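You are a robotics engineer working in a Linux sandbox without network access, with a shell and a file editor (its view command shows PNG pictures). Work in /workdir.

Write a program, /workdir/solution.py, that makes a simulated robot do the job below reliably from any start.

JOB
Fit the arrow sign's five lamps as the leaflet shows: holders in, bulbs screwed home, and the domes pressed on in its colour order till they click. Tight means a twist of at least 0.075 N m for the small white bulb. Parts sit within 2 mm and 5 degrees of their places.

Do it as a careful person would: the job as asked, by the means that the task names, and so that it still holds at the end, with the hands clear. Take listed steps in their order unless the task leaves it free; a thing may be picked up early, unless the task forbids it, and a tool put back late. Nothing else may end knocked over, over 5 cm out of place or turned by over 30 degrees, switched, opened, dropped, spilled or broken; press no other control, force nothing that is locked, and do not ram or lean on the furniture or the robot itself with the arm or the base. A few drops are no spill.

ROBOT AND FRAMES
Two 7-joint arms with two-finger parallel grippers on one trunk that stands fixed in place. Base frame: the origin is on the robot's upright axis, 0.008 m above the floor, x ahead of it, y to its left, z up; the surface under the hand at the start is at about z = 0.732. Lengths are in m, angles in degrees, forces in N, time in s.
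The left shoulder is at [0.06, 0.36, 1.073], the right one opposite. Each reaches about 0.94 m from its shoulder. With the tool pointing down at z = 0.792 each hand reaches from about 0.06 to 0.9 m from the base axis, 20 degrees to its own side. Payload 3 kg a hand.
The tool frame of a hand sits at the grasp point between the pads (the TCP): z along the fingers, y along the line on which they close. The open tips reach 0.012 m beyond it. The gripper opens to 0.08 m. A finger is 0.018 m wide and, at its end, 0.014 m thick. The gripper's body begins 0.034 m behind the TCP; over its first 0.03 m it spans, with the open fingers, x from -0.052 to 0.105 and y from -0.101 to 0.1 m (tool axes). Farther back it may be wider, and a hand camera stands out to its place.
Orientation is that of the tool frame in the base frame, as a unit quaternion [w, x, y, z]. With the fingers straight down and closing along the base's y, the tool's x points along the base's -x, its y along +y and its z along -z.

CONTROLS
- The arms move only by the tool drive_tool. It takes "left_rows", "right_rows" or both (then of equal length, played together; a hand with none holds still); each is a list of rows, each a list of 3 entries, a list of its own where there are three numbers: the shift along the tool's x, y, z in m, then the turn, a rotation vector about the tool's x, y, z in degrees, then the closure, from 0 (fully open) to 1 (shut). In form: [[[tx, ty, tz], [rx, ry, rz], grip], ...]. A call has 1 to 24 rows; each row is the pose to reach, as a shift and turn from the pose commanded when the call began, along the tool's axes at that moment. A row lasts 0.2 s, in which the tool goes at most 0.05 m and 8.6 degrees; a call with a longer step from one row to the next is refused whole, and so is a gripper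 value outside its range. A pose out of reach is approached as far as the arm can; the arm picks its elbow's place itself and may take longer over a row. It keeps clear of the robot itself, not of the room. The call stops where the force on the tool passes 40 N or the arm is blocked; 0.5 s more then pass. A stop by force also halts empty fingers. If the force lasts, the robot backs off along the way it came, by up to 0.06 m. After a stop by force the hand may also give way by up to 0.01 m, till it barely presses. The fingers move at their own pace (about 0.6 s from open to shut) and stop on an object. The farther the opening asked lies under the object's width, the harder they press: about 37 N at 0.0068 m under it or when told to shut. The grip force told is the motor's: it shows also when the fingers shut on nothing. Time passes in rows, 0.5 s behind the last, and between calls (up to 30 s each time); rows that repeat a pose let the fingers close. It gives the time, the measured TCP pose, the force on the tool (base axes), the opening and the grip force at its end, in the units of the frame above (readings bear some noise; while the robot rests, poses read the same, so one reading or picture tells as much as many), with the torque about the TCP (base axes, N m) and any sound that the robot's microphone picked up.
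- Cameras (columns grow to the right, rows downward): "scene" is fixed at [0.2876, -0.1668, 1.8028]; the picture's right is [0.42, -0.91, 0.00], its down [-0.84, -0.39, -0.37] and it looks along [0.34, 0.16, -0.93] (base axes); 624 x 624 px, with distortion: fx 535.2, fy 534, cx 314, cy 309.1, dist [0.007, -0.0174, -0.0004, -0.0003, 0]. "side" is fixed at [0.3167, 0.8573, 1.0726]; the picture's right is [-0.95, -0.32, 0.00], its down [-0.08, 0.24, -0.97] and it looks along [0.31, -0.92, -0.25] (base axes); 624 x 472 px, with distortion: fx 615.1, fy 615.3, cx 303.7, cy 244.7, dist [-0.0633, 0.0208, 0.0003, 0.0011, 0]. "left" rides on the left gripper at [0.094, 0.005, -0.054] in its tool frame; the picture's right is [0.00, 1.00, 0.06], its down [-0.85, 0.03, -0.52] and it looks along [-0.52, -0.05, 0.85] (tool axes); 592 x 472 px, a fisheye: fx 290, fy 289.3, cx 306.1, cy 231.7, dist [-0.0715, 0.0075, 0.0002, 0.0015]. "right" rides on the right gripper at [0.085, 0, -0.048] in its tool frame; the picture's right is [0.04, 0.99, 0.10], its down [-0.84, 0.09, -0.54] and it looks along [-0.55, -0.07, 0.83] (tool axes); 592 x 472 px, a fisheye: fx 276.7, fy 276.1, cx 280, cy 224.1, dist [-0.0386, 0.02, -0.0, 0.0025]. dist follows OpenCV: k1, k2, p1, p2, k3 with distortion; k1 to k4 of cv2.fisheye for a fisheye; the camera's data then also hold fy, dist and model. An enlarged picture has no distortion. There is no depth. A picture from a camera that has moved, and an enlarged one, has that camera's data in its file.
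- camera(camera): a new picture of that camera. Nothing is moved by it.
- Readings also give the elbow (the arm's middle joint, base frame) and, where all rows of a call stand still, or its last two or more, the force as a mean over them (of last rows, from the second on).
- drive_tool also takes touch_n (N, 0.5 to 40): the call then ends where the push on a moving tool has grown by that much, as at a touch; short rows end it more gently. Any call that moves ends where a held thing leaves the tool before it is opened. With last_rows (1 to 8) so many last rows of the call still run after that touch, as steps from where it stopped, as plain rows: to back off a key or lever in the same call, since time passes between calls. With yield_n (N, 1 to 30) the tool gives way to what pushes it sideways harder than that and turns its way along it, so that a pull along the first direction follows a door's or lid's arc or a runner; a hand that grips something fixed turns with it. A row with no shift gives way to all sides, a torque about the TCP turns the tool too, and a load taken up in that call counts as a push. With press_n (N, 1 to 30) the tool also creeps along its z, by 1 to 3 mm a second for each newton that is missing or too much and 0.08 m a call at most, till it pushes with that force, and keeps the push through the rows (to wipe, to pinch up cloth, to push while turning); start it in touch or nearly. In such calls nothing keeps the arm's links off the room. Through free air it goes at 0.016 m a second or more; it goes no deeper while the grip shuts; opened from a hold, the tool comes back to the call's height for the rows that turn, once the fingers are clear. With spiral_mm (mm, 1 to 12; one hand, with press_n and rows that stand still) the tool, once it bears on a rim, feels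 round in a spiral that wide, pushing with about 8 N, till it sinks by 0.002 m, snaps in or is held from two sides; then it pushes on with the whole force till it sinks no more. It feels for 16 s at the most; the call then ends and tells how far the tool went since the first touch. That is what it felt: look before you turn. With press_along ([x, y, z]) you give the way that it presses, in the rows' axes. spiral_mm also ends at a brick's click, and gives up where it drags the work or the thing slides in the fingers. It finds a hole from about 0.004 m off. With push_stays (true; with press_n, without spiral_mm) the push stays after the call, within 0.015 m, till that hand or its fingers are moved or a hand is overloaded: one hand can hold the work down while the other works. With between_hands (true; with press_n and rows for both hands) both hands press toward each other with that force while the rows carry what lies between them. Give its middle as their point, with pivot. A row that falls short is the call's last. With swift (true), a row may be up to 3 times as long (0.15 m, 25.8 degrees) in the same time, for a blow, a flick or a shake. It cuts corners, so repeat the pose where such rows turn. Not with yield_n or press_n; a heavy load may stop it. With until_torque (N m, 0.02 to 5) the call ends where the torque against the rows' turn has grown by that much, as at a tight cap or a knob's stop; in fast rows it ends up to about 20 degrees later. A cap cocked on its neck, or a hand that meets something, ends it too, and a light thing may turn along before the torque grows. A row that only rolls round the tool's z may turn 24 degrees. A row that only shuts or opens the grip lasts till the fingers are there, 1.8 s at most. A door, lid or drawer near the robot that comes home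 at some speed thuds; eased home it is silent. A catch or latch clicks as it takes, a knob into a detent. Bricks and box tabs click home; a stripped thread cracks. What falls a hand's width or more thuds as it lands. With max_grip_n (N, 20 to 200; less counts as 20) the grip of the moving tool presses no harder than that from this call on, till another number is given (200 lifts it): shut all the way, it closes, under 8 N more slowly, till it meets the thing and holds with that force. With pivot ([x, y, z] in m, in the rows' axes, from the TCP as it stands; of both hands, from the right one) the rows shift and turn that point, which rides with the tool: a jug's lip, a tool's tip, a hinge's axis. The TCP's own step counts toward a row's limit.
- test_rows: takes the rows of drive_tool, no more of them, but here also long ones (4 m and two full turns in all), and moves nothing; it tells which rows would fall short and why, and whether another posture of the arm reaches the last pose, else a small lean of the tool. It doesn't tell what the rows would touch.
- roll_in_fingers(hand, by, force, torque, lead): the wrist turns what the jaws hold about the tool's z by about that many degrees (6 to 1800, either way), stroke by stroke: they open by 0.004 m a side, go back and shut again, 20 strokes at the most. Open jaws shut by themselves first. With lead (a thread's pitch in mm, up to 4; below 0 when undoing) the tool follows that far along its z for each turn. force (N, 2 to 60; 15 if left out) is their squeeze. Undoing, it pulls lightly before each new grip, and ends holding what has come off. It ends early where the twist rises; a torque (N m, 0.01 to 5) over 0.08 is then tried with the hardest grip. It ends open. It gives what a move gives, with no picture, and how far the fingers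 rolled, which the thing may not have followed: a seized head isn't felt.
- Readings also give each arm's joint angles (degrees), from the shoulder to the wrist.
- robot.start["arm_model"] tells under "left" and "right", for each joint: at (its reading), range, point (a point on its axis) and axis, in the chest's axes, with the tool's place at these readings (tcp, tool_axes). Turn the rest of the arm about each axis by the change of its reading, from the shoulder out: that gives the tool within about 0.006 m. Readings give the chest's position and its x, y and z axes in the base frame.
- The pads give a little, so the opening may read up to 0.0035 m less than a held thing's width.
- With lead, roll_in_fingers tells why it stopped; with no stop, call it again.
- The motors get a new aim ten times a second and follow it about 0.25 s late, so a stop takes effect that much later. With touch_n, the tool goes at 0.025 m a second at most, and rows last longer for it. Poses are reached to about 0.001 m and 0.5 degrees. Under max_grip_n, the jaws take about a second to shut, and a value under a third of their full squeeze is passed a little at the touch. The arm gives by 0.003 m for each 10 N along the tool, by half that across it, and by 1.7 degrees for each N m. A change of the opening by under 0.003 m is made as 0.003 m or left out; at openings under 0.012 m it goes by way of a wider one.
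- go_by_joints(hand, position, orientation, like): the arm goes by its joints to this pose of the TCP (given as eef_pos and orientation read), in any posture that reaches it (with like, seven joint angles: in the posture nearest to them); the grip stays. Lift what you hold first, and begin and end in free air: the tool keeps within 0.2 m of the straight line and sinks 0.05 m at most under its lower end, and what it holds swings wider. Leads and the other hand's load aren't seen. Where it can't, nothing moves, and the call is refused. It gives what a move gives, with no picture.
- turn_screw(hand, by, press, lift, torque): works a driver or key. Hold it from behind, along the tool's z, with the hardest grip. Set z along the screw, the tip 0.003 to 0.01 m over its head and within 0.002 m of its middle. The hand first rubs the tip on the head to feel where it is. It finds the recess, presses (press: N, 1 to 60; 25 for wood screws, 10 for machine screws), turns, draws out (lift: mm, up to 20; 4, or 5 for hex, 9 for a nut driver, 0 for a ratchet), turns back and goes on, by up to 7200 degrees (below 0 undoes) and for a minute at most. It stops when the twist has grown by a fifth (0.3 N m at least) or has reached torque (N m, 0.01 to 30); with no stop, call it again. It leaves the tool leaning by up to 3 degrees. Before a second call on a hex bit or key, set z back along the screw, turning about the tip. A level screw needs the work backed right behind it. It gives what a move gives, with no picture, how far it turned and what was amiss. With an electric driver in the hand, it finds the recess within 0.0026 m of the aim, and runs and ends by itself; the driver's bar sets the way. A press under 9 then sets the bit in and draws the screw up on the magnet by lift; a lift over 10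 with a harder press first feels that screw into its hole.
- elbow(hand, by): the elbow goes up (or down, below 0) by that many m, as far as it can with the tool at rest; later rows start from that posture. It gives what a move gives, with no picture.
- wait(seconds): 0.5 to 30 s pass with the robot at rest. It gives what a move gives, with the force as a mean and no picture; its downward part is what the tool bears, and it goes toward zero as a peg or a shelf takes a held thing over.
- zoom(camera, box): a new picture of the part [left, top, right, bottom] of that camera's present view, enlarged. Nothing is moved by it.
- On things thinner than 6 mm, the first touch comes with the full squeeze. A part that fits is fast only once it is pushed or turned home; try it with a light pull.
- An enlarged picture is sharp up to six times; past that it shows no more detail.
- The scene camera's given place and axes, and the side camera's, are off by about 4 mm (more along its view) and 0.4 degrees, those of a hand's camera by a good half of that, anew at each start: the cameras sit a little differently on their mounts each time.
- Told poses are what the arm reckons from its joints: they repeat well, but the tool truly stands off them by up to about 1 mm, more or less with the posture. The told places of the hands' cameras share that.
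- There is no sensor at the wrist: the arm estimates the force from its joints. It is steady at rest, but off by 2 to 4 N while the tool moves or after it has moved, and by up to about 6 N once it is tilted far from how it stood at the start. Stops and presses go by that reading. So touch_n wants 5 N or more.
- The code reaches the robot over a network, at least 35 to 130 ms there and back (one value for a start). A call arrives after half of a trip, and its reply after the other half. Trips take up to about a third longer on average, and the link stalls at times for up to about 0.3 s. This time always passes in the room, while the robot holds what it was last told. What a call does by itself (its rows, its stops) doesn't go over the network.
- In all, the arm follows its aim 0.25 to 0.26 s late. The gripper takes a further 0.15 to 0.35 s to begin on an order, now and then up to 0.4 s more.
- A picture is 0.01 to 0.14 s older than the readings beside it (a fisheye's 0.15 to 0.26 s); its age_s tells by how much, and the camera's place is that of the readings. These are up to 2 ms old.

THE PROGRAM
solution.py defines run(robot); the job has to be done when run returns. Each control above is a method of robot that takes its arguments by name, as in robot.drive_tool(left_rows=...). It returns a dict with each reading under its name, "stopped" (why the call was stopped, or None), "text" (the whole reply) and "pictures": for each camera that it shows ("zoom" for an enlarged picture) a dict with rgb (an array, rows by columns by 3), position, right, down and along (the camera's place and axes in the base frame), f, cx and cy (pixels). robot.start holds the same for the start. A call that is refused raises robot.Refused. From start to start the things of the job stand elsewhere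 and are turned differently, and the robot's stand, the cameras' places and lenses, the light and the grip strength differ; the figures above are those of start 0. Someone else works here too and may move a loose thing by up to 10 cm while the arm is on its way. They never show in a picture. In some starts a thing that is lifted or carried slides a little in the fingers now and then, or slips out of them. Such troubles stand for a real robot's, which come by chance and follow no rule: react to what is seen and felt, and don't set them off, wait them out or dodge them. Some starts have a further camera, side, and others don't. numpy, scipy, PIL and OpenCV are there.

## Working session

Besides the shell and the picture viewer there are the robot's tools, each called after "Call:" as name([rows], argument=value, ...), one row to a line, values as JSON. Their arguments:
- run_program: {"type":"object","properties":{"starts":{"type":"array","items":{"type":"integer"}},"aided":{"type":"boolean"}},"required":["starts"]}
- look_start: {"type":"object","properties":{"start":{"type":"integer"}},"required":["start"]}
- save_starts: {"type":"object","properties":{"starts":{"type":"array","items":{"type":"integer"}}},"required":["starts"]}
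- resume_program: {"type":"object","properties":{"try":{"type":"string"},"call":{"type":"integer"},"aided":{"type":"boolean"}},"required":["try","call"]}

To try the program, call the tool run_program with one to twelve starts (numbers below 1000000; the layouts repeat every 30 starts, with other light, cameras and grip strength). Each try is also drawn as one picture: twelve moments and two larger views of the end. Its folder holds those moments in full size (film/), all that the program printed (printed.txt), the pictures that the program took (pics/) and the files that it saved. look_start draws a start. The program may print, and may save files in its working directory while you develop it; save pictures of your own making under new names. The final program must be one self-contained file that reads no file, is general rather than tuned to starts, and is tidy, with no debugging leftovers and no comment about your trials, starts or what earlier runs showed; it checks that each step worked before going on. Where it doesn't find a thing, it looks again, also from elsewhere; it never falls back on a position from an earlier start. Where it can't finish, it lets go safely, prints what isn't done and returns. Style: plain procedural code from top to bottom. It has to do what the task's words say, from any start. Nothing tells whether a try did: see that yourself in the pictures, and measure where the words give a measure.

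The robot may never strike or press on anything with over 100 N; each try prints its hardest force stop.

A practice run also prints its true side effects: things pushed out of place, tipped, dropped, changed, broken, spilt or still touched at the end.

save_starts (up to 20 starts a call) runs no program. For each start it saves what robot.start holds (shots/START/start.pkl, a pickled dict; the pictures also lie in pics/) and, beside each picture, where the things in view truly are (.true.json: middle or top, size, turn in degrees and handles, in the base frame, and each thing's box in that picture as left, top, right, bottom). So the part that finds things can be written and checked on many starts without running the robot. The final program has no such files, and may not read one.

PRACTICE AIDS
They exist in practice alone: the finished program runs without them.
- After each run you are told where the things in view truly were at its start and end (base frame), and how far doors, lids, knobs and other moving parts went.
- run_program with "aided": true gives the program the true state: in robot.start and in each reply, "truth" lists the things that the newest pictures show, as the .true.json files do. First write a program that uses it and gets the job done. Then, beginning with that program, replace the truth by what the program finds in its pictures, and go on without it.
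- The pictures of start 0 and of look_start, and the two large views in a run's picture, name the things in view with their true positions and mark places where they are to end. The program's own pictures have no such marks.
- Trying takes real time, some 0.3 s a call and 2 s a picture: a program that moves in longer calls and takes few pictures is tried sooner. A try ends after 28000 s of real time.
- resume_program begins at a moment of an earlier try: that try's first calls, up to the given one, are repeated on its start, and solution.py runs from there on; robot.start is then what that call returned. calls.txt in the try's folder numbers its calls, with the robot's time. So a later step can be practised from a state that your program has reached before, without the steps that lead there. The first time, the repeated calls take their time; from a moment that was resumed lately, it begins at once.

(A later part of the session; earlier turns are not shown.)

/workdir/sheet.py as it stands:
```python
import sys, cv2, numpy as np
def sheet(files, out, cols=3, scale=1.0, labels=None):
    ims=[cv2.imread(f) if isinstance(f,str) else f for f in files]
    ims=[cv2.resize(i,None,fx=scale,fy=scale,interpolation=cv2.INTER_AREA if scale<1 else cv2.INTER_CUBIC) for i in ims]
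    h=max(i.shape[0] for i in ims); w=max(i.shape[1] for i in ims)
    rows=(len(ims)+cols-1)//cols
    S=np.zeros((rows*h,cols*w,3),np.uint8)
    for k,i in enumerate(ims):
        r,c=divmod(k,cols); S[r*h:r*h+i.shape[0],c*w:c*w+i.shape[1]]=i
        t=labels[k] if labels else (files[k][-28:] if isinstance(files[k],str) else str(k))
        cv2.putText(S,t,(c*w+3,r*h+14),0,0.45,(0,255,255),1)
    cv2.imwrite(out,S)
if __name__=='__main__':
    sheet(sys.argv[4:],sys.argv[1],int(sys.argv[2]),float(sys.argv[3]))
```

Call:
run_program(starts=[20,21,22,23,26,27,29,58], aided=true)

```text
start 20: the program ran to its end; ended at 461 s after 248 calls; force stops 1, the hardest at 60 N; side effects: none; picture: runs/024_start20/film.png
truly, at the start (base frame, m): black lamp holder middle [0.557, 0.364, 0.756], turned 107.0 degrees; black lamp holder middle [0.51, 0.38, 0.756], turned -15.0 degrees; black lamp holder middle [0.661, 0.38, 0.756], turned 168.0 degrees; black lamp holder middle [0.683, 0.318, 0.756], turned 91.0 degrees; black lamp holder middle [0.78, 0.002, 0.756], turned 30.0 degrees; small white bulb middle [0.701, 0.26, 0.752], turned 154.0 degrees; yellow lamp dome middle [0.779, -0.266, 0.769], turned 25.0 degrees; small white bulb middle [0.641, 0.327, 0.752], turned 169.0 degrees; red lamp dome middle [0.774, -0.2, 0.769], turned 135.0 degrees; small white bulb middle [0.788, 0.224, 0.752], turned 34.0 degrees; blue lamp dome middle [0.822, -0.102, 0.769], turned -107.0 degrees; small white bulb middle [0.807, 0.082, 0.752], turned 40.0 degrees; yellow lamp dome middle [0.582, -0.356, 0.769], turned -10.0 degrees; small white bulb middle [0.809, 0.174, 0.752], turned 85.0 degrees; green lamp dome middle [0.699, -0.364, 0.769], turned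 -141.0 degrees; arrow sign body middle [0.624, 0.013, 0.755], turned -86.0 degrees
truly, at the end (base frame, m): black lamp holder middle [0.614, 0.186, 0.768], turned 94.0 degrees; black lamp holder middle [0.592, 0.003, 0.774], turned 7.0 degrees; black lamp holder middle [0.618, 0.111, 0.768], turned -176.0 degrees; black lamp holder middle [0.623, 0.039, 0.772], turned 93.0 degrees; black lamp holder middle [0.78, 0.002, 0.756], turned 30.0 degrees; small white bulb middle [0.701, 0.26, 0.752], turned 154.0 degrees; yellow lamp dome middle [0.779, -0.266, 0.769], turned 25.0 degrees; small white bulb middle [0.641, 0.327, 0.752], turned 169.0 degrees; red lamp dome middle [0.774, -0.2, 0.769], turned 135.0 degrees; small white bulb middle [0.789, 0.224, 0.752], turned 34.0 degrees; blue lamp dome middle [0.822, -0.102, 0.769], turned -107.0 degrees; small white bulb middle [0.807, 0.082, 0.752], turned 40.0 degrees; yellow lamp dome middle [0.582, -0.356, 0.769], turned -10.0 degrees; small white bulb middle [0.809, 0.174, 0.752], turned 85.0 degrees; green lamp dome middle [0.699, -0.364, 0.769], turned -141.0 degrees; green t-shirt middle [0.659, -0.536, 0.764], its own corners (two of the hem, then the upper outer ends) [[0.581, -0.546, 0.734], [0.652, -0.533, 0.734], [0.715, -0.631, 0.733], [0.6, -0.463, 0.733]], the middle of its top edge [0.744, -0.553, 0.737], 21% lying open
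Lamp 3: the holder slipped from the left hand
Lamp 3: the holder slipped from the left hand
Lamp 3: the holder sits askew in the left hand
Lamp 3: the holder slipped from the left hand
Lamp 3: the black holder is not where it was
Lamp 3: the black holder is not where it was
Lamp 3: the black holder is not where it was
Lamp 3: the left hand stopped: stopped in row 1 (left hand): the force on the tool passed its limit at 60 N (the readings are from after the stop); the commanded pose is now the measured one
Lamp 3: the black holder is not where it was
Lamp 3: the black holder is not where it was
Lamp 3: the black holder is not where it was
Lamp 3: the black holder is not where it was
Not done: the holder of lamp 3 could not be fitted; still to fit: holder 3, holder 4, holder 5, bulb 1, bulb 2, bulb 3, bulb 4, bulb 5, dome 1, dome 2, dome 3, dome 4, dome 5

start 21: the program ran to its end; ended at 1436 s after 678 calls; force stops 1, the hardest at 43 N; side effects: none; picture: runs/024_start21/film.png
truly, at the start (base frame, m): black lamp holder middle [0.45, 0.126, 0.757], turned -87.0 degrees; black lamp holder middle [0.586, 0.265, 0.766], turned -170.0 degrees; black lamp holder middle [0.693, 0.377, 0.757], turned -1.0 degrees; black lamp holder middle [0.707, 0.318, 0.766], turned -177.0 degrees; black lamp holder middle [0.791, -0.048, 0.766], turned 179.0 degrees; small white bulb middle [0.745, 0.369, 0.753], turned 111.0 degrees; yellow lamp dome middle [0.721, -0.236, 0.778], turned -127.0 degrees; small white bulb middle [0.741, 0.247, 0.761], turned 115.0 degrees; red lamp dome middle [0.587, -0.396, 0.778], turned -58.0 degrees; small white bulb middle [0.76, 0.026, 0.761], turned 14.0 degrees; blue lamp dome middle [0.803, -0.172, 0.778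], turned -83.0 degrees; small white bulb middle [0.779, 0.208, 0.761], turned 109.0 degrees; yellow lamp dome middle [0.548, -0.286, 0.778], turned -171.0 degrees; small white bulb middle [0.745, 0.076, 0.761], turned 3.0 degrees; green lamp dome middle [0.789, -0.422, 0.77], turned -8.0 degrees; arrow sign body middle [0.592, -0.03, 0.765], turned -86.0 degrees
truly, at the end (base frame, m): black lamp holder middle [0.585, 0.063, 0.777], turned 4.0 degrees; black lamp holder middle [0.596, -0.081, 0.777], turned -176.0 degrees; black lamp holder middle [0.581, 0.135, 0.777], turned 4.0 degrees; black lamp holder middle [0.591, -0.009, 0.777], turned -177.0 degrees; black lamp holder middle [0.601, -0.152, 0.777], turned -176.0 degrees; small white bulb middle [0.484, -0.167, 0.753], turned 10.0 degrees; yellow lamp dome middle [0.721, -0.236, 0.778], turned -127.0 degrees; small white bulb middle [0.591, -0.009, 0.799], turned -23.0 degrees; red lamp dome middle [0.587, -0.396, 0.778], turned -58.0 degrees; small white bulb middle [0.585, 0.063, 0.799], turned -20.0 degrees; blue lamp dome middle [0.803, -0.172, 0.778], turned -83.0 degrees; small white bulb middle [0.581, 0.135, 0.799], turned -19.0 degrees; yellow lamp dome middle [0.548, -0.286, 0.778], turned -171.0 degrees; small white bulb middle [0.596, -0.081, 0.805], turned 1.0 degrees; green lamp dome middle [0.789, -0.422, 0.77], turned -8.0 degrees; green t-shirt middle [0.627, -0.579, 0.775], its own corners (two of the hem, then the upper outer ends) [[0.548, -0.589, 0.744], [0.62, -0.576, 0.744], [0.683, -0.674, 0.744], [0.567, -0.506, 0.744]], the middle of its top edge [0.712, -0.596, 0.748], 21% lying open
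Lamp 4: the bulb slipped from the right hand
Lamp 4: the bulb slipped from the left hand
Lamp 4: the bulb slipped from the left hand
Lamp 4: the left hand stopped: stopped in row 1 (left hand): the force on the tool passed its limit at 43 N (the readings are from after the stop); the commanded pose is now the measured one
Lamp 4: the white bulb is not where it was
Lamp 4: the white bulb is not where it was
Lamp 4: the bulb sits askew in the left hand
Lamp 4: the white bulb is not where it was
Lamp 4: the bulb slipped from the left hand
Lamp 4: the bulb slipped from the left hand
Lamp 4: the white bulb is not where it was
Lamp 4: the bulb slipped from the left hand
Not done: the bulb of lamp 4 could not be fitted; still to fit: bulb 4, bulb 5, dome 1, dome 2, dome 3, dome 4, dome 5

start 22: the program ran to its end; ended at 931 s after 407 calls; force stops 0; side effects: none; picture: runs/024_start22/film.png
truly, at the start (base frame, m): black lamp holder middle [0.622, 0.412, 0.761], turned 34.0 degrees; black lamp holder middle [0.541, 0.304, 0.761], turned -44.0 degrees; black lamp holder middle [0.856, 0.291, 0.761], turned 41.0 degrees; black lamp holder middle [0.722, 0.388, 0.761], turned 16.0 degrees; black lamp holder middle [0.817, 0.069, 0.761], turned -160.0 degrees; small white bulb middle [0.817, 0.321, 0.756], turned 45.0 degrees; yellow lamp dome middle [0.832, -0.03, 0.773], turned -90.0 degrees; small white bulb middle [0.735, 0.355, 0.756], turned 114.0 degrees; red lamp dome middle [0.756, -0.322, 0.77], turned 31.0 degrees; small white bulb middle [0.764, 0.125, 0.756], turned 33.0 degrees; blue lamp dome middle [0.823, -0.144, 0.773], turned 87.0 degrees; small white bulb middle [0.829, 0.196, 0.756], turned -119.0 degrees; yellow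 lamp dome middle [0.533, -0.338, 0.765], turned 171.0 degrees; small white bulb middle [0.844, 0.151, 0.756], turned 168.0 degrees; green lamp dome middle [0.548, -0.248, 0.773], turned -35.0 degrees; arrow sign body middle [0.643, 0.061, 0.76], turned -91.0 degrees
truly, at the end (base frame, m): black lamp holder middle [0.463, 0.002, 0.752], turned -46.0 degrees; black lamp holder middle [0.504, 0.316, 0.748], turned 171.0 degrees; black lamp holder middle [0.856, 0.291, 0.761], turned 41.0 degrees; black lamp holder middle [0.644, 0.226, 0.772], turned 89.0 degrees; black lamp holder middle [0.818, 0.069, 0.761], turned -160.0 degrees; small white bulb middle [0.817, 0.321, 0.756], turned 45.0 degrees; yellow lamp dome middle [0.832, -0.03, 0.773], turned -90.0 degrees; small white bulb middle [0.735, 0.355, 0.756], turned 114.0 degrees; red lamp dome middle [0.756, -0.322, 0.77], turned 31.0 degrees; small white bulb middle [0.764, 0.125, 0.756], turned 33.0 degrees; blue lamp dome middle [0.823, -0.144, 0.773], turned 87.0 degrees; small white bulb middle [0.829, 0.196, 0.756], turned -119.0 degrees; yellow lamp dome middle [0.533, -0.338, 0.765], turned 171.0 degrees; small white bulb middle [0.844, 0.151, 0.756], turned 168.0 degrees; green lamp dome middle [0.548, -0.248, 0.773], turned -35.0 degrees; green t-shirt middle [0.635, -0.49, 0.77], its own corners (two of the hem, then the upper outer ends) [[0.555, -0.494, 0.739], [0.628, -0.486, 0.739], [0.683, -0.588, 0.739], [0.581, -0.412, 0.739]], the middle of its top edge [0.718, -0.513, 0.743], 21% lying open
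Lamp 1: the holder slipped from the left hand
Lamp 1: the black holder is not where it was
Lamp 1: the holder does not go into its seat
Lamp 1: the black holder is not where it was
Lamp 1: the holder does not go into its seat
Lamp 1: the holder slipped from the left hand
Lamp 1: the holder slipped from the left hand
Lamp 1: the holder does not go into its seat
Lamp 1: the holder does not go into its seat
Lamp 1: the holder slipped from the left hand
Lamp 1: the holder does not go into its seat
Lamp 1: the holder does not go into its seat
Not done: the holder of lamp 1 could not be fitted; still to fit: holder 1, holder 2, holder 3, holder 4, holder 5, bulb 1, bulb 2, bulb 3, bulb 4, bulb 5, dome 1, dome 2, dome 3, dome 4, dome 5

start 23: the program ran to its end; ended at 1536 s after 683 calls; force stops 0; side effects: none; picture: runs/024_start23/film.png
truly, at the start (base frame, m): black lamp holder middle [0.507, 0.293, 0.765], turned 149.0 degrees; black lamp holder middle [0.617, 0.359, 0.765], turned 89.0 degrees; black lamp holder middle [0.713, 0.461, 0.757], turned 141.0 degrees; black lamp holder middle [0.667, 0.305, 0.765], turned 114.0 degrees; black lamp holder middle [0.793, 0.287, 0.765], turned 142.0 degrees; small white bulb middle [0.671, 0.393, 0.761], turned 88.0 degrees; yellow lamp dome middle [0.789, -0.191, 0.778], turned 19.0 degrees; small white bulb middle [0.802, 0.384, 0.761], turned -43.0 degrees; red lamp dome middle [0.79, 0.062, 0.778], turned -160.0 degrees; small white bulb middle [0.777, 0.215, 0.761], turned 161.0 degrees; blue lamp dome middle [0.697, -0.207, 0.778], turned 49.0 degrees; small white bulb middle [0.83, 0.193, 0.761], turned 18.0 degrees; yellow lamp dome middle [0.847, -0.33, 0.769], turned -69.0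 degrees; small white bulb middle [0.75, 0.101, 0.761], turned -2.0 degrees; green lamp dome middle [0.82, -0.019, 0.778], turned 16.0 degrees; arrow sign body middle [0.636, 0.049, 0.764], turned -83.0 degrees
truly, at the end (base frame, m): black lamp holder middle [0.65, -0.072, 0.777], turned -172.0 degrees; black lamp holder middle [0.633, 0.07, 0.777], turned 95.0 degrees; black lamp holder middle [0.642, -0.001, 0.777], turned -172.0 degrees; black lamp holder middle [0.616, 0.212, 0.777], turned -173.0 degrees; black lamp holder middle [0.625, 0.141, 0.777], turned -172.0 degrees; small white bulb middle [0.616, 0.212, 0.799], turned -144.0 degrees; yellow lamp dome middle [0.616, 0.212, 0.798], turned -132.0 degrees; small white bulb middle [0.625, 0.141, 0.799], turned -84.0 degrees; red lamp dome middle [0.625, 0.141, 0.798], turned -110.0 degrees; small white bulb middle [0.65, -0.072, 0.799], turned -52.0 degrees; blue lamp dome middle [0.633, 0.07, 0.798], turned 10.0 degrees; small white bulb middle [0.642, -0.001, 0.799], turned -90.0 degrees; yellow lamp dome middle [0.642, -0.001, 0.798], turned -105.0 degrees; small white bulb middle [0.633, 0.07, 0.799], turned -94.0 degrees; green lamp dome middle [0.65, -0.072, 0.798], turned -31.0 degrees; green t-shirt middle [0.699, -0.498, 0.774], its own corners (two of the hem, then the upper outer ends) [[0.621, -0.512, 0.744], [0.691, -0.495, 0.744], [0.759, -0.59, 0.743], [0.635, -0.428, 0.743]], the middle of its top edge [0.785, -0.51, 0.747], 21% lying open
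Lamp 2: the bulb slipped from the right hand
Lamp 5: no room for the left hand at the bulb
Lamp 5: the bulb slipped from the left hand
Lamp 5: the bulb slipped from the left hand
Lamp 1: the dome slipped from the left hand
All five lamps are fitted.

start 26: the program ran to its end; ended at 1730 s after 771 calls; force stops 0; side effects: arrow bulb on the floor; picture: runs/024_start26/film.png
truly, at the start (base frame, m): black lamp holder middle [0.535, 0.311, 0.75], turned -157.0 degrees; black lamp holder middle [0.579, 0.268, 0.759], turned 60.0 degrees; black lamp holder middle [0.836, 0.16, 0.759], turned -98.0 degrees; black lamp holder middle [0.823, 0.23, 0.759], turned 107.0 degrees; black lamp holder middle [0.724, -0.083, 0.759], turned -106.0 degrees; small white bulb middle [0.738, 0.38, 0.746], turned 67.0 degrees; yellow lamp dome middle [0.8, -0.179, 0.771], turned -137.0 degrees; small white bulb middle [0.792, 0.169, 0.754], turned 15.0 degrees; red lamp dome middle [0.677, -0.504, 0.763], turned -96.0 degrees; small white bulb middle [0.799, 0.083, 0.754], turned 0.0 degrees; blue lamp dome middle [0.788, -0.407, 0.771], turned -68.0 degrees; small white bulb middle [0.775, -0.111, 0.754], turned 151.0 degrees; yellow lamp dome middle [0.579, -0.334, 0.771], turned 60.0 degrees; small white bulb middle [0.812, -0.289, 0.754], turned -164.0 degrees; green lamp dome middle [0.798, -0.006, 0.771], turned 140.0 degrees; arrow sign body middle [0.616, -0.081, 0.758], turned -88.0 degrees
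truly, at the end (base frame, m): black lamp holder middle [0.61, 0.088, 0.77], turned -89.0 degrees; black lamp holder middle [0.613, 0.015, 0.77], turned 91.0 degrees; black lamp holder middle [0.62, -0.206, 0.77], turned 93.0 degrees; black lamp holder middle [0.618, -0.132, 0.77], turned -176.0 degrees; black lamp holder middle [0.615, -0.059, 0.77], turned -177.0 degrees; small white bulb middle [0.045, 1.014, 0.006], turned 1.0 degrees; yellow lamp dome middle [0.8, -0.179, 0.771], turned -137.0 degrees; small white bulb middle [0.61, 0.088, 0.793], turned -21.0 degrees; red lamp dome middle [0.677, -0.504, 0.763], turned -96.0 degrees; small white bulb middle [0.618, -0.132, 0.793], turned -61.0 degrees; blue lamp dome middle [0.788, -0.407, 0.771], turned -68.0 degrees; small white bulb middle [0.615, -0.059, 0.793], turned 11.0 degrees; yellow lamp dome middle [0.579, -0.334, 0.771], turned 60.0 degrees; small white bulb middle [0.613, 0.015, 0.793], turned 139.0 degrees; green lamp dome middle [0.798, -0.006, 0.771], turned 140.0 degrees; green t-shirt middle [0.633, -0.631, 0.767], its own corners (two of the hem, then the upper outer ends) [[0.554, -0.639, 0.736], [0.626, -0.628, 0.736], [0.686, -0.728, 0.736], [0.576, -0.556, 0.736]], the middle of its top edge [0.717, -0.651, 0.74], 21% lying open
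Lamp 2: the bulb slipped from the left hand
Lamp 2: the bulb slipped from the right hand
Lamp 2: the bulb slipped from the right hand
Lamp 2: the bulb slipped from the left hand
Lamp 2: the bulb slipped from the right hand
Lamp 2: the bulb slipped from the left hand
Lamp 3: the white bulb is not where it was
Lamp 4: the white bulb is not where it was
Not done: no white bulb is found where a hand can take it; still to fit: bulb 5, dome 1, dome 2, dome 3, dome 4, dome 5

start 27: the program ran to its end; ended at 1485 s after 658 calls; force stops 0; side effects: none; picture: runs/024_start27/film.png
truly, at the start (base frame, m): black lamp holder middle [0.424, 0.18, 0.759], turned 57.0 degrees; black lamp holder middle [0.526, 0.376, 0.759], turned -1.0 degrees; black lamp holder middle [0.65, 0.393, 0.759], turned 75.0 degrees; black lamp holder middle [0.812, 0.357, 0.768], turned 90.0 degrees; black lamp holder middle [0.783, 0.132, 0.768], turned -158.0 degrees; small white bulb middle [0.718, 0.382, 0.756], turned 159.0 degrees; yellow lamp dome middle [0.624, -0.326, 0.78], turned 45.0 degrees; small white bulb middle [0.787, 0.305, 0.763], turned -28.0 degrees; red lamp dome middle [0.818, -0.23, 0.78], turned 67.0 degrees; small white bulb middle [0.824, 0.222, 0.763], turned 5.0 degrees; blue lamp dome middle [0.77, 0.003, 0.78], turned 52.0 degrees; small white bulb middle [0.75, 0.044, 0.763], turned -51.0 degrees; yellow lamp dome middle [0.787, -0.289, 0.78], turned 167.0 degrees; small white bulb middle [0.784, 0.199, 0.763], turned -62.0 degrees; green lamp dome middle [0.736, -0.397, 0.772], turned 21.0 degrees; arrow sign body middle [0.628, -0.011, 0.767], turned -84.0 degrees
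truly, at the end (base frame, m): black lamp holder middle [0.612, 0.152, 0.779], turned 5.0 degrees; black lamp holder middle [0.633, -0.059, 0.779], turned 6.0 degrees; black lamp holder middle [0.626, 0.011, 0.779], turned 96.0 degrees; black lamp holder middle [0.619, 0.082, 0.779], turned 94.0 degrees; black lamp holder middle [0.64, -0.13, 0.779], turned -174.0 degrees; small white bulb middle [0.626, 0.011, 0.801], turned -162.0 degrees; yellow lamp dome middle [0.633, -0.06, 0.802], turned 7.0 degrees; small white bulb middle [0.612, 0.152, 0.801], turned -107.0 degrees; red lamp dome middle [0.619, 0.082, 0.801], turned 33.0 degrees; small white bulb middle [0.619, 0.082, 0.801], turned -109.0 degrees; blue lamp dome middle [0.626, 0.011, 0.801], turned 113.0 degrees; small white bulb middle [0.64, -0.13, 0.801], turned -100.0 degrees; yellow lamp dome middle [0.612, 0.152, 0.801], turned 135.0 degrees; small white bulb middle [0.633, -0.059, 0.801], turned -131.0 degrees; green lamp dome middle [0.736, -0.397, 0.772], turned 21.0 degrees; green t-shirt middle [0.68, -0.559, 0.777], its own corners (two of the hem, then the upper outer ends) [[0.602, -0.572, 0.746], [0.673, -0.556, 0.746], [0.739, -0.652, 0.746], [0.618, -0.488, 0.746]], the middle of its top edge [0.766, -0.573, 0.75], 21% lying open
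Lamp 4: the dome slipped from the right hand
Not done: no yellow dome is found where a hand can take it; still to fit: dome 4, dome 5

start 29: the program ran to its end; ended at 1953 s after 872 calls; force stops 0; side effects: none; picture: runs/024_start29/film.png
truly, at the start (base frame, m): black lamp holder middle [0.63, 0.31, 0.764], turned -145.0 degrees; black lamp holder middle [0.551, 0.343, 0.764], turned 150.0 degrees; black lamp holder middle [0.72, 0.363, 0.764], turned 154.0 degrees; black lamp holder middle [0.668, 0.374, 0.764], turned -159.0 degrees; black lamp holder middle [0.822, -0.071, 0.764], turned 110.0 degrees; small white bulb middle [0.773, 0.425, 0.751], turned -46.0 degrees; yellow lamp dome middle [0.544, -0.241, 0.776], turned -163.0 degrees; small white bulb middle [0.792, 0.284, 0.759], turned -1.0 degrees; red lamp dome middle [0.758, -0.072, 0.776], turned 68.0 degrees; small white bulb middle [0.81, 0.188, 0.759], turned -76.0 degrees; blue lamp dome middle [0.789, -0.172, 0.776], turned 133.0 degrees; small white bulb middle [0.753, -0.015, 0.759], turned -119.0 degrees; yellow lamp dome middle [0.615, -0.374, 0.773], turned 10.0 degrees; small white bulb middle [0.822, 0.062, 0.759], turned -117.0 degrees; green lamp dome middle [0.76, -0.393, 0.768], turned 12.0 degrees; arrow sign body middle [0.619, 0.011, 0.763], turned -91.0 degrees
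truly, at the end (base frame, m): black lamp holder middle [0.619, -0.04, 0.775], turned -179.0 degrees; black lamp holder middle [0.621, 0.178, 0.775], turned 180.0 degrees; black lamp holder middle [0.62, 0.105, 0.775], turned 180.0 degrees; black lamp holder middle [0.62, 0.033, 0.775], turned -89.0 degrees; black lamp holder middle [0.618, -0.112, 0.775], turned -90.0 degrees; small white bulb middle [0.62, 0.105, 0.797], turned -30.0 degrees; yellow lamp dome middle [0.621, 0.178, 0.798], turned -74.0 degrees; small white bulb middle [0.62, 0.033, 0.798], turned -123.0 degrees; red lamp dome middle [0.758, -0.072, 0.776], turned 68.0 degrees; small white bulb middle [0.621, 0.178, 0.797], turned -113.0 degrees; blue lamp dome middle [0.789, -0.172, 0.776], turned 133.0 degrees; small white bulb middle [0.619, -0.04, 0.797], turned 9.0 degrees; yellow lamp dome middle [0.441, -0.008, 0.768], turned 45.0 degrees; small white bulb middle [0.618, -0.112, 0.797], turned 97.0 degrees; green lamp dome middle [0.76, -0.393, 0.768], turned 12.0 degrees; green t-shirt middle [0.61, -0.54, 0.772], its own corners (two of the hem, then the upper outer ends) [[0.531, -0.543, 0.742], [0.603, -0.536, 0.742], [0.658, -0.639, 0.742], [0.557, -0.462, 0.742]], the middle of its top edge [0.694, -0.563, 0.745], 21% lying open
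Lamp 2: the holder slipped from the left hand
Lamp 3: the bulb slipped from the left hand
Lamp 3: the bulb slipped from the left hand
Lamp 4: the bulb slipped from the right hand
Lamp 1: the dome slipped from the left hand
Lamp 1: seat 1 is not seen
Lamp 1: seat 1 is not seen
Lamp 1: seat 1 is not seen
Lamp 1: seat 1 is not seen
Lamp 1: seat 1 is not seen
Lamp 1: the dome slipped from the left hand
Lamp 1: seat 1 is not seen
Lamp 1: seat 1 is not seen
Lamp 1: seat 1 is not seen
Lamp 1: seat 1 is not seen
Lamp 1: seat 1 is not seen
Not done: the dome of lamp 1 could not be fitted; still to fit: dome 1, dome 2, dome 3, dome 4, dome 5

start 58: the program ran to its end; ended at 643 s after 330 calls; force stops 0; side effects: none; picture: runs/024_start58/film.png
truly, at the start (base frame, m): black lamp holder middle [0.479, 0.107, 0.764], turned -163.0 degrees; black lamp holder middle [0.592, 0.297, 0.756], turned 109.0 degrees; black lamp holder middle [0.745, 0.266, 0.764], turned -81.0 degrees; black lamp holder middle [0.707, 0.287, 0.764], turned -13.0 degrees; black lamp holder middle [0.813, -0.05, 0.764], turned -142.0 degrees; small white bulb middle [0.766, 0.191, 0.76], turned -41.0 degrees; yellow lamp dome middle [0.742, -0.165, 0.777], turned 173.0 degrees; small white bulb middle [0.818, 0.167, 0.76], turned 7.0 degrees; red lamp dome middle [0.639, -0.476, 0.777], turned -11.0 degrees; small white bulb middle [0.697, 0.122, 0.77], turned -40.0 degrees; blue lamp dome middle [0.574, -0.443, 0.777], turned 148.0 degrees; small white bulb middle [0.758, 0.069, 0.76], turned 13.0 degrees; yellow lamp dome middle [0.744, -0.224, 0.777], turned 90.0 degrees; small white bulb middle [0.767, 0.015, 0.76], turned 10.0 degrees; green lamp dome middle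 [0.796, -0.464, 0.777], turned 138.0 degrees; arrow sign body middle [0.612, -0.108, 0.763], turned -83.0 degrees
truly, at the end (base frame, m): black lamp holder middle [0.61, -0.087, 0.776], turned 97.0 degrees; black lamp holder middle [0.601, -0.013, 0.776], turned -173.0 degrees; black lamp holder middle [0.592, 0.062, 0.776], turned -83.0 degrees; black lamp holder middle [0.486, -0.217, 0.751], turned -169.0 degrees; black lamp holder middle [0.813, -0.05, 0.764], turned -142.0 degrees; small white bulb middle [0.766, 0.191, 0.76], turned -41.0 degrees; yellow lamp dome middle [0.742, -0.165, 0.777], turned 173.0 degrees; small white bulb middle [0.818, 0.167, 0.76], turned 7.0 degrees; red lamp dome middle [0.639, -0.476, 0.777], turned -11.0 degrees; small white bulb middle [0.697, 0.122, 0.77], turned -40.0 degrees; blue lamp dome middle [0.574, -0.443, 0.777], turned 148.0 degrees; small white bulb middle [0.758, 0.069, 0.76], turned 13.0 degrees; yellow lamp dome middle [0.744, -0.224, 0.777], turned 90.0 degrees; small white bulb middle [0.767, 0.015, 0.76], turned 10.0 degrees; green lamp dome middle [0.796, -0.464, 0.777], turned 138.0 degrees; green t-shirt middle [0.676, -0.655, 0.772], its own corners (two of the hem, then the upper outer ends) [[0.598, -0.669, 0.742], [0.669, -0.652, 0.742], [0.737, -0.747, 0.741], [0.613, -0.585, 0.741]], the middle of its top edge [0.762, -0.668, 0.745], 21% lying open
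Lamp 3: the holder slipped from the right hand
Lamp 3: the holder slipped from the left hand
Lamp 3: the black holder is not where it was
Lamp 3: the black holder is not where it was
Lamp 3: the black holder is not where it was
Lamp 3: the black holder is not where it was
Lamp 3: the black holder is not where it was
Lamp 4: the holder slipped from the left hand
Lamp 4: the black holder is not where it was
Lamp 4: the black holder is not where it was
Lamp 4: the black holder is not where it was
Lamp 4: the black holder is not where it was
Lamp 4: the black holder is not where it was
Lamp 4: the black holder is not where it was
Lamp 4: the black holder is not where it was
Lamp 4: the black holder is not where it was
Lamp 4: the black holder is not where it was
Lamp 4: the black holder is not where it was
Lamp 4: the black holder is not where it was
Not done: the holder of lamp 4 could not be fitted; still to fit: holder 4, holder 5, bulb 1, bulb 2, bulb 3, bulb 4, bulb 5, dome 1, dome 2, dome 3, dome 4, dome 5
```

```bash
cd /workdir && for s in 20 22; do echo "=== $s"; grep -v 'seat score\|seat_offset\|press\|recover\|come_down:' runs/024_start$s/notes.txt | awk '/DROP/{f=1} f' | cut -c1-170 | head -62; done
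```

```text
=== 20
#102 p34 !! DROP left black travel [623.4  33.7 835.4]
#106 p34 !! line_up RuntimeError('the holder slipped from the left hand')
#114 p36 come_down left black head 0.01 at [510.7 380.7 769.8] w 20.68 31.68 yaw -45.59 [-1.3  0.4  0. ]
#118 p38 forget come_down black [510.8 379.5 755.8] err [ 0.8 -0.5 -0.2] tilt 0/0
#121 p38 close_on err [ 0.8 -0.5 -0.2] tilt 0/0
#123 p38 !! DROP left black pick_up [509.9 379.3 833.2]
#126 p38 !! pick_up RuntimeError('the holder slipped from the left hand')
#131 p39 come_down left black head 0.03 at [510.6 379.9 768.6] w 20.68 31.68 yaw -14.94 [-0.3  0.3  0. ]
#135 p41 forget come_down black [509.8 379.8 756.9] err [ 0.8 -0.2  0.9] tilt 2/0
#138 p41 close_on err [ 0.8 -0.2  0.9] tilt 2/0
#140 p41 pick_up: got 20.0
#144 p43 refit_held [ 0.4  0.  29.9] [  0.   -0.  -57.3]
#144 p43 refit_held: [ 0.1 -0.3 31.1] [ -3.    0.3 -57.2] err [ 0.9 -0.8 -1.1] tilt 3/1 0.52 0.64
#147 p43 entered holder 19.72 [0. 0. 0.]
#151 p45 refit_held [ 0.1 -0.3 31.1] [ -3.    0.3 -57.2]
#151 p45 refit_held: [ 3.5  0.8 25.9] [-15.9  -1.3 -55. ] err [ 2.3 -0.6 -1.7] tilt 13/11 0.72 0.69
#151 p45 !! line_up RuntimeError('the holder sits askew in the left hand')
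#153 p45 !! DROP left black wrapped [619.2  38.4 855.6]
#156 p45 set_down left
#156 p45 !! set_down RuntimeError('the holder slipped from the left hand')
#162 p46 come_down right black foot 1.36 at [624.1  40.6 799.8] w 21.72 32.72 yaw 90.7 [10.3  6.4 -0. ]
#165 p47 forget come_down black [622.3  43.5 784. ] err [ 0.3  3.5 12. ] tilt 168/52
#165 p47 !! come_down RuntimeError('the black holder is not where it was')
#172 p49 come_down right black foot 1.09 at [623.7  44.8 799.6] w 21.72 32.72 yaw 93.23 [ 2.7  5.3 -0. ]
#175 p50 forget come_down black [622.2  45.5 783.6] err [ 0.2  5.5 11.6] tilt 174/52
#175 p50 !! come_down RuntimeError('the black holder is not where it was')
#182 p52 come_down right black foot 1.07 at [623.6  45.2 799.8] w 21.72 32.72 yaw 93.12 [ 2.   4.7 -0. ]
#185 p53 forget come_down black [622.3  45.8 783.8] err [ 0.3  5.8 11.8] tilt 175/52
#185 p53 !! come_down RuntimeError('the black holder is not where it was')
#192 p55 come_down left black foot 1.07 at [623.6  45.3 799.9] w 21.72 32.72 yaw -86.66 [ 1.8  4.9 -0. ]
#198 p57 forget come_down black [622.2  48.8 777.5] err [0.2 8.8 5.5] tilt 173/52
#201 p57 close_on err [0.2 8.8 5.5] tilt 173/52
#203 p57 !! pick_up RuntimeError('the left hand stopped: stopped in row 1 (left hand): the force on the tool passed its limit at 60 N (the readings are from after the sto
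#210 p59 come_down right black foot 1.07 at [624.8  44.5 799.6] w 21.72 32.72 yaw 92.77 [ 2.1  4.8 -0. ]
#213 p60 forget come_down black [623.4  45.1 783.6] err [ 0.4  6.1 11.6] tilt 175/55
#213 p60 !! come_down RuntimeError('the black holder is not where it was')
#220 p62 come_down right black foot 1.1 at [624.9  44.3 799. ] w 21.72 32.72 yaw 91.61 [ 2.5  5.6 -0. ]
#223 p63 forget come_down black [623.3  45.  783. ] err [ 0.3  6.  11. ] tilt 174/55
#223 p63 !! come_down RuntimeError('the black holder is not where it was')
#230 p65 come_down right black foot 1.11 at [625.5  44.5 799.2] w 21.72 32.72 yaw 91.62 [ 2.7  6.  -0. ]
#233 p66 forget come_down black [623.8  45.3 783.2] err [ 0.8  6.3 11.2] tilt 173/55
#233 p66 !! come_down RuntimeError('the black holder is not where it was')
#240 p68 come_down right black foot 1.07 at [624.7  44.7 799.2] w 21.72 32.72 yaw 92.67 [ 2.6  4.7 -0. ]
#245 p69 forget come_down black [623.4  45.4 783.1] err [ 0.4  6.4 11.1] tilt 175/55
#245 p69 !! come_down RuntimeError('the black holder is not where it was')
#245 p69 !! fit_part LookupError('the holder of lamp 3 could not be fitted')
=== 22
#58 p24 !! DROP left black put_in [644.4 226.4 816.1]
#61 p24 !! put_in RuntimeError('the holder slipped from the left hand')
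#69 p26 come_down left black head 0.0 at [622.4 412.3 775.1] w 19.75 30.75 yaw -44.24 [ 0. -0.  0.]
#73 p28 forget come_down black [622.1 411.9 760.9] err [12.1 59.9 -0.1] tilt 0/0
#73 p28 !! come_down RuntimeError('the black holder is not where it was')
#77 p29 come_down left black head 0.0 at [608.6 345.  775.6] w 19.75 30.75 yaw -50.01 [-0. -0.  0.]
#79 p30 forget refresh black [646.9 232.3 787.7] err [ 2.9  6.3 15.7] tilt 0/0
#81 p31 forget come_down black [608.8 344.2 760.9] err [-0.2 -0.8 -0.1] tilt 0/0
#84 p31 close_on err [-0.2 -0.8 -0.1] tilt 0/0
#86 p31 pick_up: got 18.9
#90 p33 refit_held [-0.1 -0.  29.7] [  0.    0.  -57.3]
#90 p33 refit_held: [ 0.   0.1 29.7] [ -1.1   0.  -57.3] err [ 1.1 -0.   0.4] tilt 1/0 0.44 0.63
#93 p33 entered holder 19.49 [0. 0. 0.]
#97 p35 refit_held [ 0.   0.1 29.7] [ -1.1   0.  -57.3]
#97 p35 refit_held: [ 1.   0.1 29.6] [ -3.2  -0.1 -57.2] err [ 0.3 -0.3 -0.2] tilt 2/1 0.52 0.54
#100 p37 refit_held [ 1.   0.1 29.6] [ -3.2  -0.1 -57.2]
#100 p37 refit_held: [ 1.6  0.3 29.3] [ -4.   -0.3 -57.2] err [-0.1 -0.   0. ] tilt 1/2 0.57 0.44
#103 p37 entered holder 19.63 [0. 0. 0.]
#107 p39 refit_held [ 1.6  0.3 29.3] [ -4.   -0.3 -57.2]
#107 p39 refit_held: [ 2.3 -0.  29.2] [ -6.2  -0.2 -57. ] err [0.  0.6 0.4] tilt 3/1 0.61 0.45
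#110 p41 refit_held [ 2.3 -0.  29.2] [ -6.2  -0.2 -57. ]
#110 p41 refit_held: [ 2.2  0.1 29.1] [ -6.7  -0.2 -56.9] err [1.1 0.5 0.4] tilt 1/1 0.57 0.49
#113 p41 entered holder 19.64 [0. 0. 0.]
#114 p41 !! put_in RuntimeError('the holder does not go into its seat')
#116 p41 set_down left
#128 p44 come_down left black head 0.0 at [642.  226.9 802.3] w 19.75 30.75 yaw -60.76 [-0. -0.  0.]
#132 p46 forget come_down black [640.  232.8 787.6] err [-5.   6.8 15.6] tilt 3/0
#132 p46 !! come_down RuntimeError('the black holder is not where it was')
#138 p48 come_down left black head 0.0 at [462.1   3.3 767.2] w 19.75 30.75 yaw -90.81 [-0.3 -0.2  0. ]
#142 p50 forget come_down black [462.1   4.1 752.5] err [0.1 0.1 0.5] tilt 0/0
#145 p50 close_on err [0.1 0.1 0.5] tilt 0/0
#147 p50 pick_up: got 18.9
#151 p52 refit_held [-0.3  0.  29.4] [ -0.2  -0.  -57.3]
#151 p52 refit_held: [ 0.2  0.1 29.2] [ -1.7  -0.  -57.3] err [-0.1 -0.2  0.1] tilt 1/0 0.47 0.65
#154 p52 entered holder 19.78 [0. 0. 0.]
#158 p54 refit_held [ 0.2  0.1 29.2] [ -1.7  -0.  -57.3]
#158 p54 refit_held: [ 1.1  0.  29.4] [ -4.2  -0.1 -57.1] err [ 0.5  0.1 -0.5] tilt 3/1 0.58 0.5
#161 p54 entered holder 19.47 [0. 0. 0.]
#165 p56 refit_held [ 1.1  0.  29.4] [ -4.2  -0.1 -57.1]
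#165 p56 refit_held: [ 1.8  0.2 29.1] [ -7.   -0.2 -56.9] err [ 0.6  0.2 -0.3] tilt 3/1 0.55 0.44
#168 p56 entered holder 19.8 [0. 0. 0.]
#169 p56 !! put_in RuntimeError('the holder does not go into its seat')
#171 p56 set_down left
#177 p56 come_down left black head 0.0 at [462.5   2.4 767.6] w 19.75 30.75 yaw -92.93 [ 0.1  0.  -0. ]
#181 p58 forget come_down black [462.4   3.9 752.4] err [ 0.4 -0.1  0.4] tilt 0/0
#184 p58 close_on err [ 0.4 -0.1  0.4] tilt 0/0
#186 p58 !! DROP left black pick_up [462.    3.7 781.9]
#189 p58 !! pick_up RuntimeError('the holder slipped from the left hand')
#194 p59 come_down left black head 0.0 at [541.2 304.1 775.1] w 19.75 30.75 yaw -58.62 [ 0.8  0.  -0. ]
#196 p60 forget refresh black [645.9 231.4 788. ] err [ 1.9  6.4 16. ] tilt 180/0
#198 p61 forget come_down black [540.2 303.8 762.2] err [-0.8 -0.2  1.2] tilt 2/0
#201 p61 close_on err [-0.8 -0.2  1.2] tilt 2/0
#203 p61 !! DROP left black pick_up [538.8 304.2 856.9]
#206 p61 !! pick_up RuntimeError('the holder slipped from the left hand')
#217 p65 come_down left black head 0.02 at [461.9   4.6 767.4] w 19.75 30.75 yaw -61.41 [ 0. -0.  0.]
#221 p67 forget come_down black [461.9   4.2 752.7] err [-0.1  0.2  0.7] tilt 0/0
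#224 p67 close_on err [-0.1  0.2  0.7] tilt 0/0
#226 p67 pick_up: got 18.9
#230 p69 refit_held [ 0.4 -0.  29.3] [ -0.1   0.  -57.3]
#230 p69 refit_held: [ 1.5  0.  29.2] [ -2.3   0.2 -57.3] err [-0.2  0.6  0.4] tilt 3/0 0.48 0.6
#231 p69 !! DROP left black put_in [645.3 227.2 816.6]
#236 p69 entered holder 19.94 [0. 0. 0.]
```

```bash
cd /workdir && cat dev/show.py dev/lib.py tmp/resume.py; grep -h DROP runs/024*/notes.txt | cut -c1-100
```

```text
# show.py run:k[:mode] ...   crop of the held part / part nearest the view's middle, as stored and after the fit
exec(open('/workdir/dev/lib.py').read())
ims=[]
for a in sys.argv[1:]:
    d,k=a.split(':')[:2]; v=at(d,int(k))
    held=[(h,p) for h,p in rig['held'].items() if p]
    if held:
        h,p=held[0]; p['pose']=v['tools'][h]@p['grip']; g=relief(middle_of(p),[]); f=fit(p,[v],g)
    else:
        c=np.array(v['rgb'].shape[1::-1])/2
        p=min(bench['parts'],key=lambda p:np.linalg.norm(project(v,middle_of(p))-c)); g=relief(middle_of(p),others(p)); f=fit_resting(p,[v],g)
    print(a,v['tag'],p['colour'],support(p,[v],g),support(f,[v],g),(middle_of(f)-middle_of(p))/MM)
    ims+=[cv2.resize(v['rgb'][...,::-1],(380,380)),crop(v,f,g,380)]
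sheet(ims,'/workdir/tmp/a.png',4,1)
import sys,glob,pickle,json,os
sys.path.insert(0,'/workdir')
from sheet import sheet
exec(''.join(open(f).read() for f in sorted(glob.glob('/workdir/src/*.py'))))
class FakeRobot: pass
def load_views(d):
    V=[]
    for f in sorted(glob.glob(d+'/p*.pkl')):
        v=View(pickle.load(open(f,'rb')))
        if v['rgb'].ndim<3: v['rgb']=cv2.imdecode(v['rgb'],1)
        V.append(v)
    return V
def load(d):
    r=FakeRobot(); r.start=pickle.load(open(d+'/start.pk','rb')); set_up(r)
    return r.start,load_views(d)
def draw(view,pts,col=(0,255,255),im=None,k=1):
    if im is None: im=cv2.resize(view['rgb'][...,::-1],None,fx=k,fy=k,interpolation=cv2.INTER_CUBIC)
    for p in project(view,pts):
        if abs(p).max()<5000: cv2.circle(im,tuple(np.round(((p+.5)*k-.5)*8).astype(int)),6,col,-1,cv2.LINE_AA,3)
    return im
np.set_printoptions(precision=2,suppress=True,linewidth=200)
def truth_of(st,V):
    T=list(st['truth'])
    return [t for t in T if 'shirt' not in t['name']]
def crop(v,p,g,size=260):
    pts,px,nn,w=part_outline(v,p,g); c=project(v,middle_of(p)); k=size/(1.5*length_of(p['kind'])*v['f']/apply(inverse(eye(v)),middle_of(p))[2])
    M=np.array([[k,0,size/2-k*c[0]],[0,k,size/2-k*c[1]]]); im=cv2.warpAffine(v['rgb'][...,::-1].copy(),M,(size,size),flags=cv2.INTER_CUBIC)
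    for q,n,ww in zip(px,nn,w):
        e=edge_match(v,p['colour'],middle_of(p),q[None,None],n[None],np.ones(1))[0]
        cv2.circle(im,tuple(np.int32(8*(M@np.r_[q,1]))),7,(0,255,0) if e>.7 else (0,255,255) if e>.3 else (0,0,255),-1,cv2.LINE_AA,3)
    if len(px): cv2.putText(im,f"{v.get('id')}: {edge_match(v,p['colour'],middle_of(p),px[None],nn,w)[0]:.2f} n{len(w)}",(40,14),0,.5,(255,255,255))
    return im
def hand_solids(view): return placed(view["tool"], both_fingers(PAD + FINGER, view["opening"]) + PALM)
def at(d,k):
    """view k of run d with bench/rig state restored"""
    d=glob.glob(f'/workdir/runs/{d}')[0]
    if rig.get('dir')!=d:
        r=FakeRobot(); r.start=pickle.load(open(d+'/start.pk','rb')); set_up(r); rig['dir']=d
    v=View(pickle.load(open(f'{d}/p{k:03d}.pkl','rb'))); v['rgb']=cv2.imdecode(v['rgb'],1)
    b,rig['held'],v['tools']=pickle.loads(v['bench']); bench.clear(); bench.update(b); rig['mount_error']=v['err']; rig['aim']=dict(v['tools'])
    return v
def note(*a): pass
def resume(robot, d, n):
    class F: start = pickle.load(open(f'/workdir/runs/{d}/start.pk', 'rb'))
    set_up(F)
    b, g = pickle.load(open(f'/workdir/runs/{d}/state{n:04d}.pk', 'rb')); bench.update(b); rig.update(g)
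    rig['robot'] = robot
    if 'left_eef_pos' in robot.start: rig['reply'] = robot.start
    pickle.dump(F.start, open('start.pk', 'wb'))
#102 p34 !! DROP left black travel [623.4  33.7 835.4]
#123 p38 !! DROP left black pick_up [509.9 379.3 833.2]
#153 p45 !! DROP left black wrapped [619.2  38.4 855.6]
#329 p82 !! DROP right white pick_up [414.5  -4.7 789.2]
#347 p85 !! DROP left white pick_up [381.9  -4.4 841.8]
#403 p96 !! DROP left white put_in [596.3 -79.6 832. ]
#618 p153 !! DROP left white pick_up [408.8  36.7 773.7]
#642 p159 !! DROP left white travel [436.2  12.3 896.2]
#669 p164 !! DROP left white take_posts [595.6 -79.8 850.2]
#58 p24 !! DROP left black put_in [644.4 226.4 816.1]
#186 p58 !! DROP left black pick_up [462.    3.7 781.9]
#203 p61 !! DROP left black pick_up [538.8 304.2 856.9]
#231 p69 !! DROP left black put_in [645.3 227.2 816.6]
#241 p71 !! DROP left black put_in [646.2 227.4 816.2]
#310 p83 !! DROP left black travel [622.2 198.2 873.9]
#257 p68 !! DROP right white travel [624.9 141.3 855.1]
#414 p98 !! DROP left white travel [460.    3.1 824.9]
#447 p103 !! DROP left white pick_up [459.   -1.4 805.4]
#518 p116 !! DROP left yellow travel [511.7  76.2 877.9]
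#229 p64 !! DROP left white travel [441.6  -7.1 838.8]
#266 p69 !! DROP right white travel [446.7  -1.4 887.6]
#296 p75 !! DROP right white pick_up [782.8 -97.9 803.6]
#339 p85 !! DROP left white pick_up [445.7   1.3 833.8]
#384 p95 !! DROP right white pick_up [415.4 -11.3 851.3]
#416 p100 !! DROP left white travel [535.8  19.3 890.3]
#492 p120 !! DROP right yellow travel [634.4 -59.9 880.4]
#78 p28 !! DROP left black travel [624.4 193.3 876. ]
#325 p81 !! DROP left white pick_up [806.6  71.4 855.4]
#343 p84 !! DROP left white travel [559.8  -2.5 892.4]
#434 p99 !! DROP right white pick_up [549.6 -24.2 827.4]
#571 p127 !! DROP left yellow put_in [622.2 178.  866.9]
#728 p163 !! DROP left yellow travel [512.9  66.9 890.7]
#101 p34 !! DROP right black travel [607.9 -86.7 875.2]
#131 p40 !! DROP left black put_in [611.2 -89.1 825.8]
#249 p71 !! DROP left black travel [561.1 -82.7 882.7]
```

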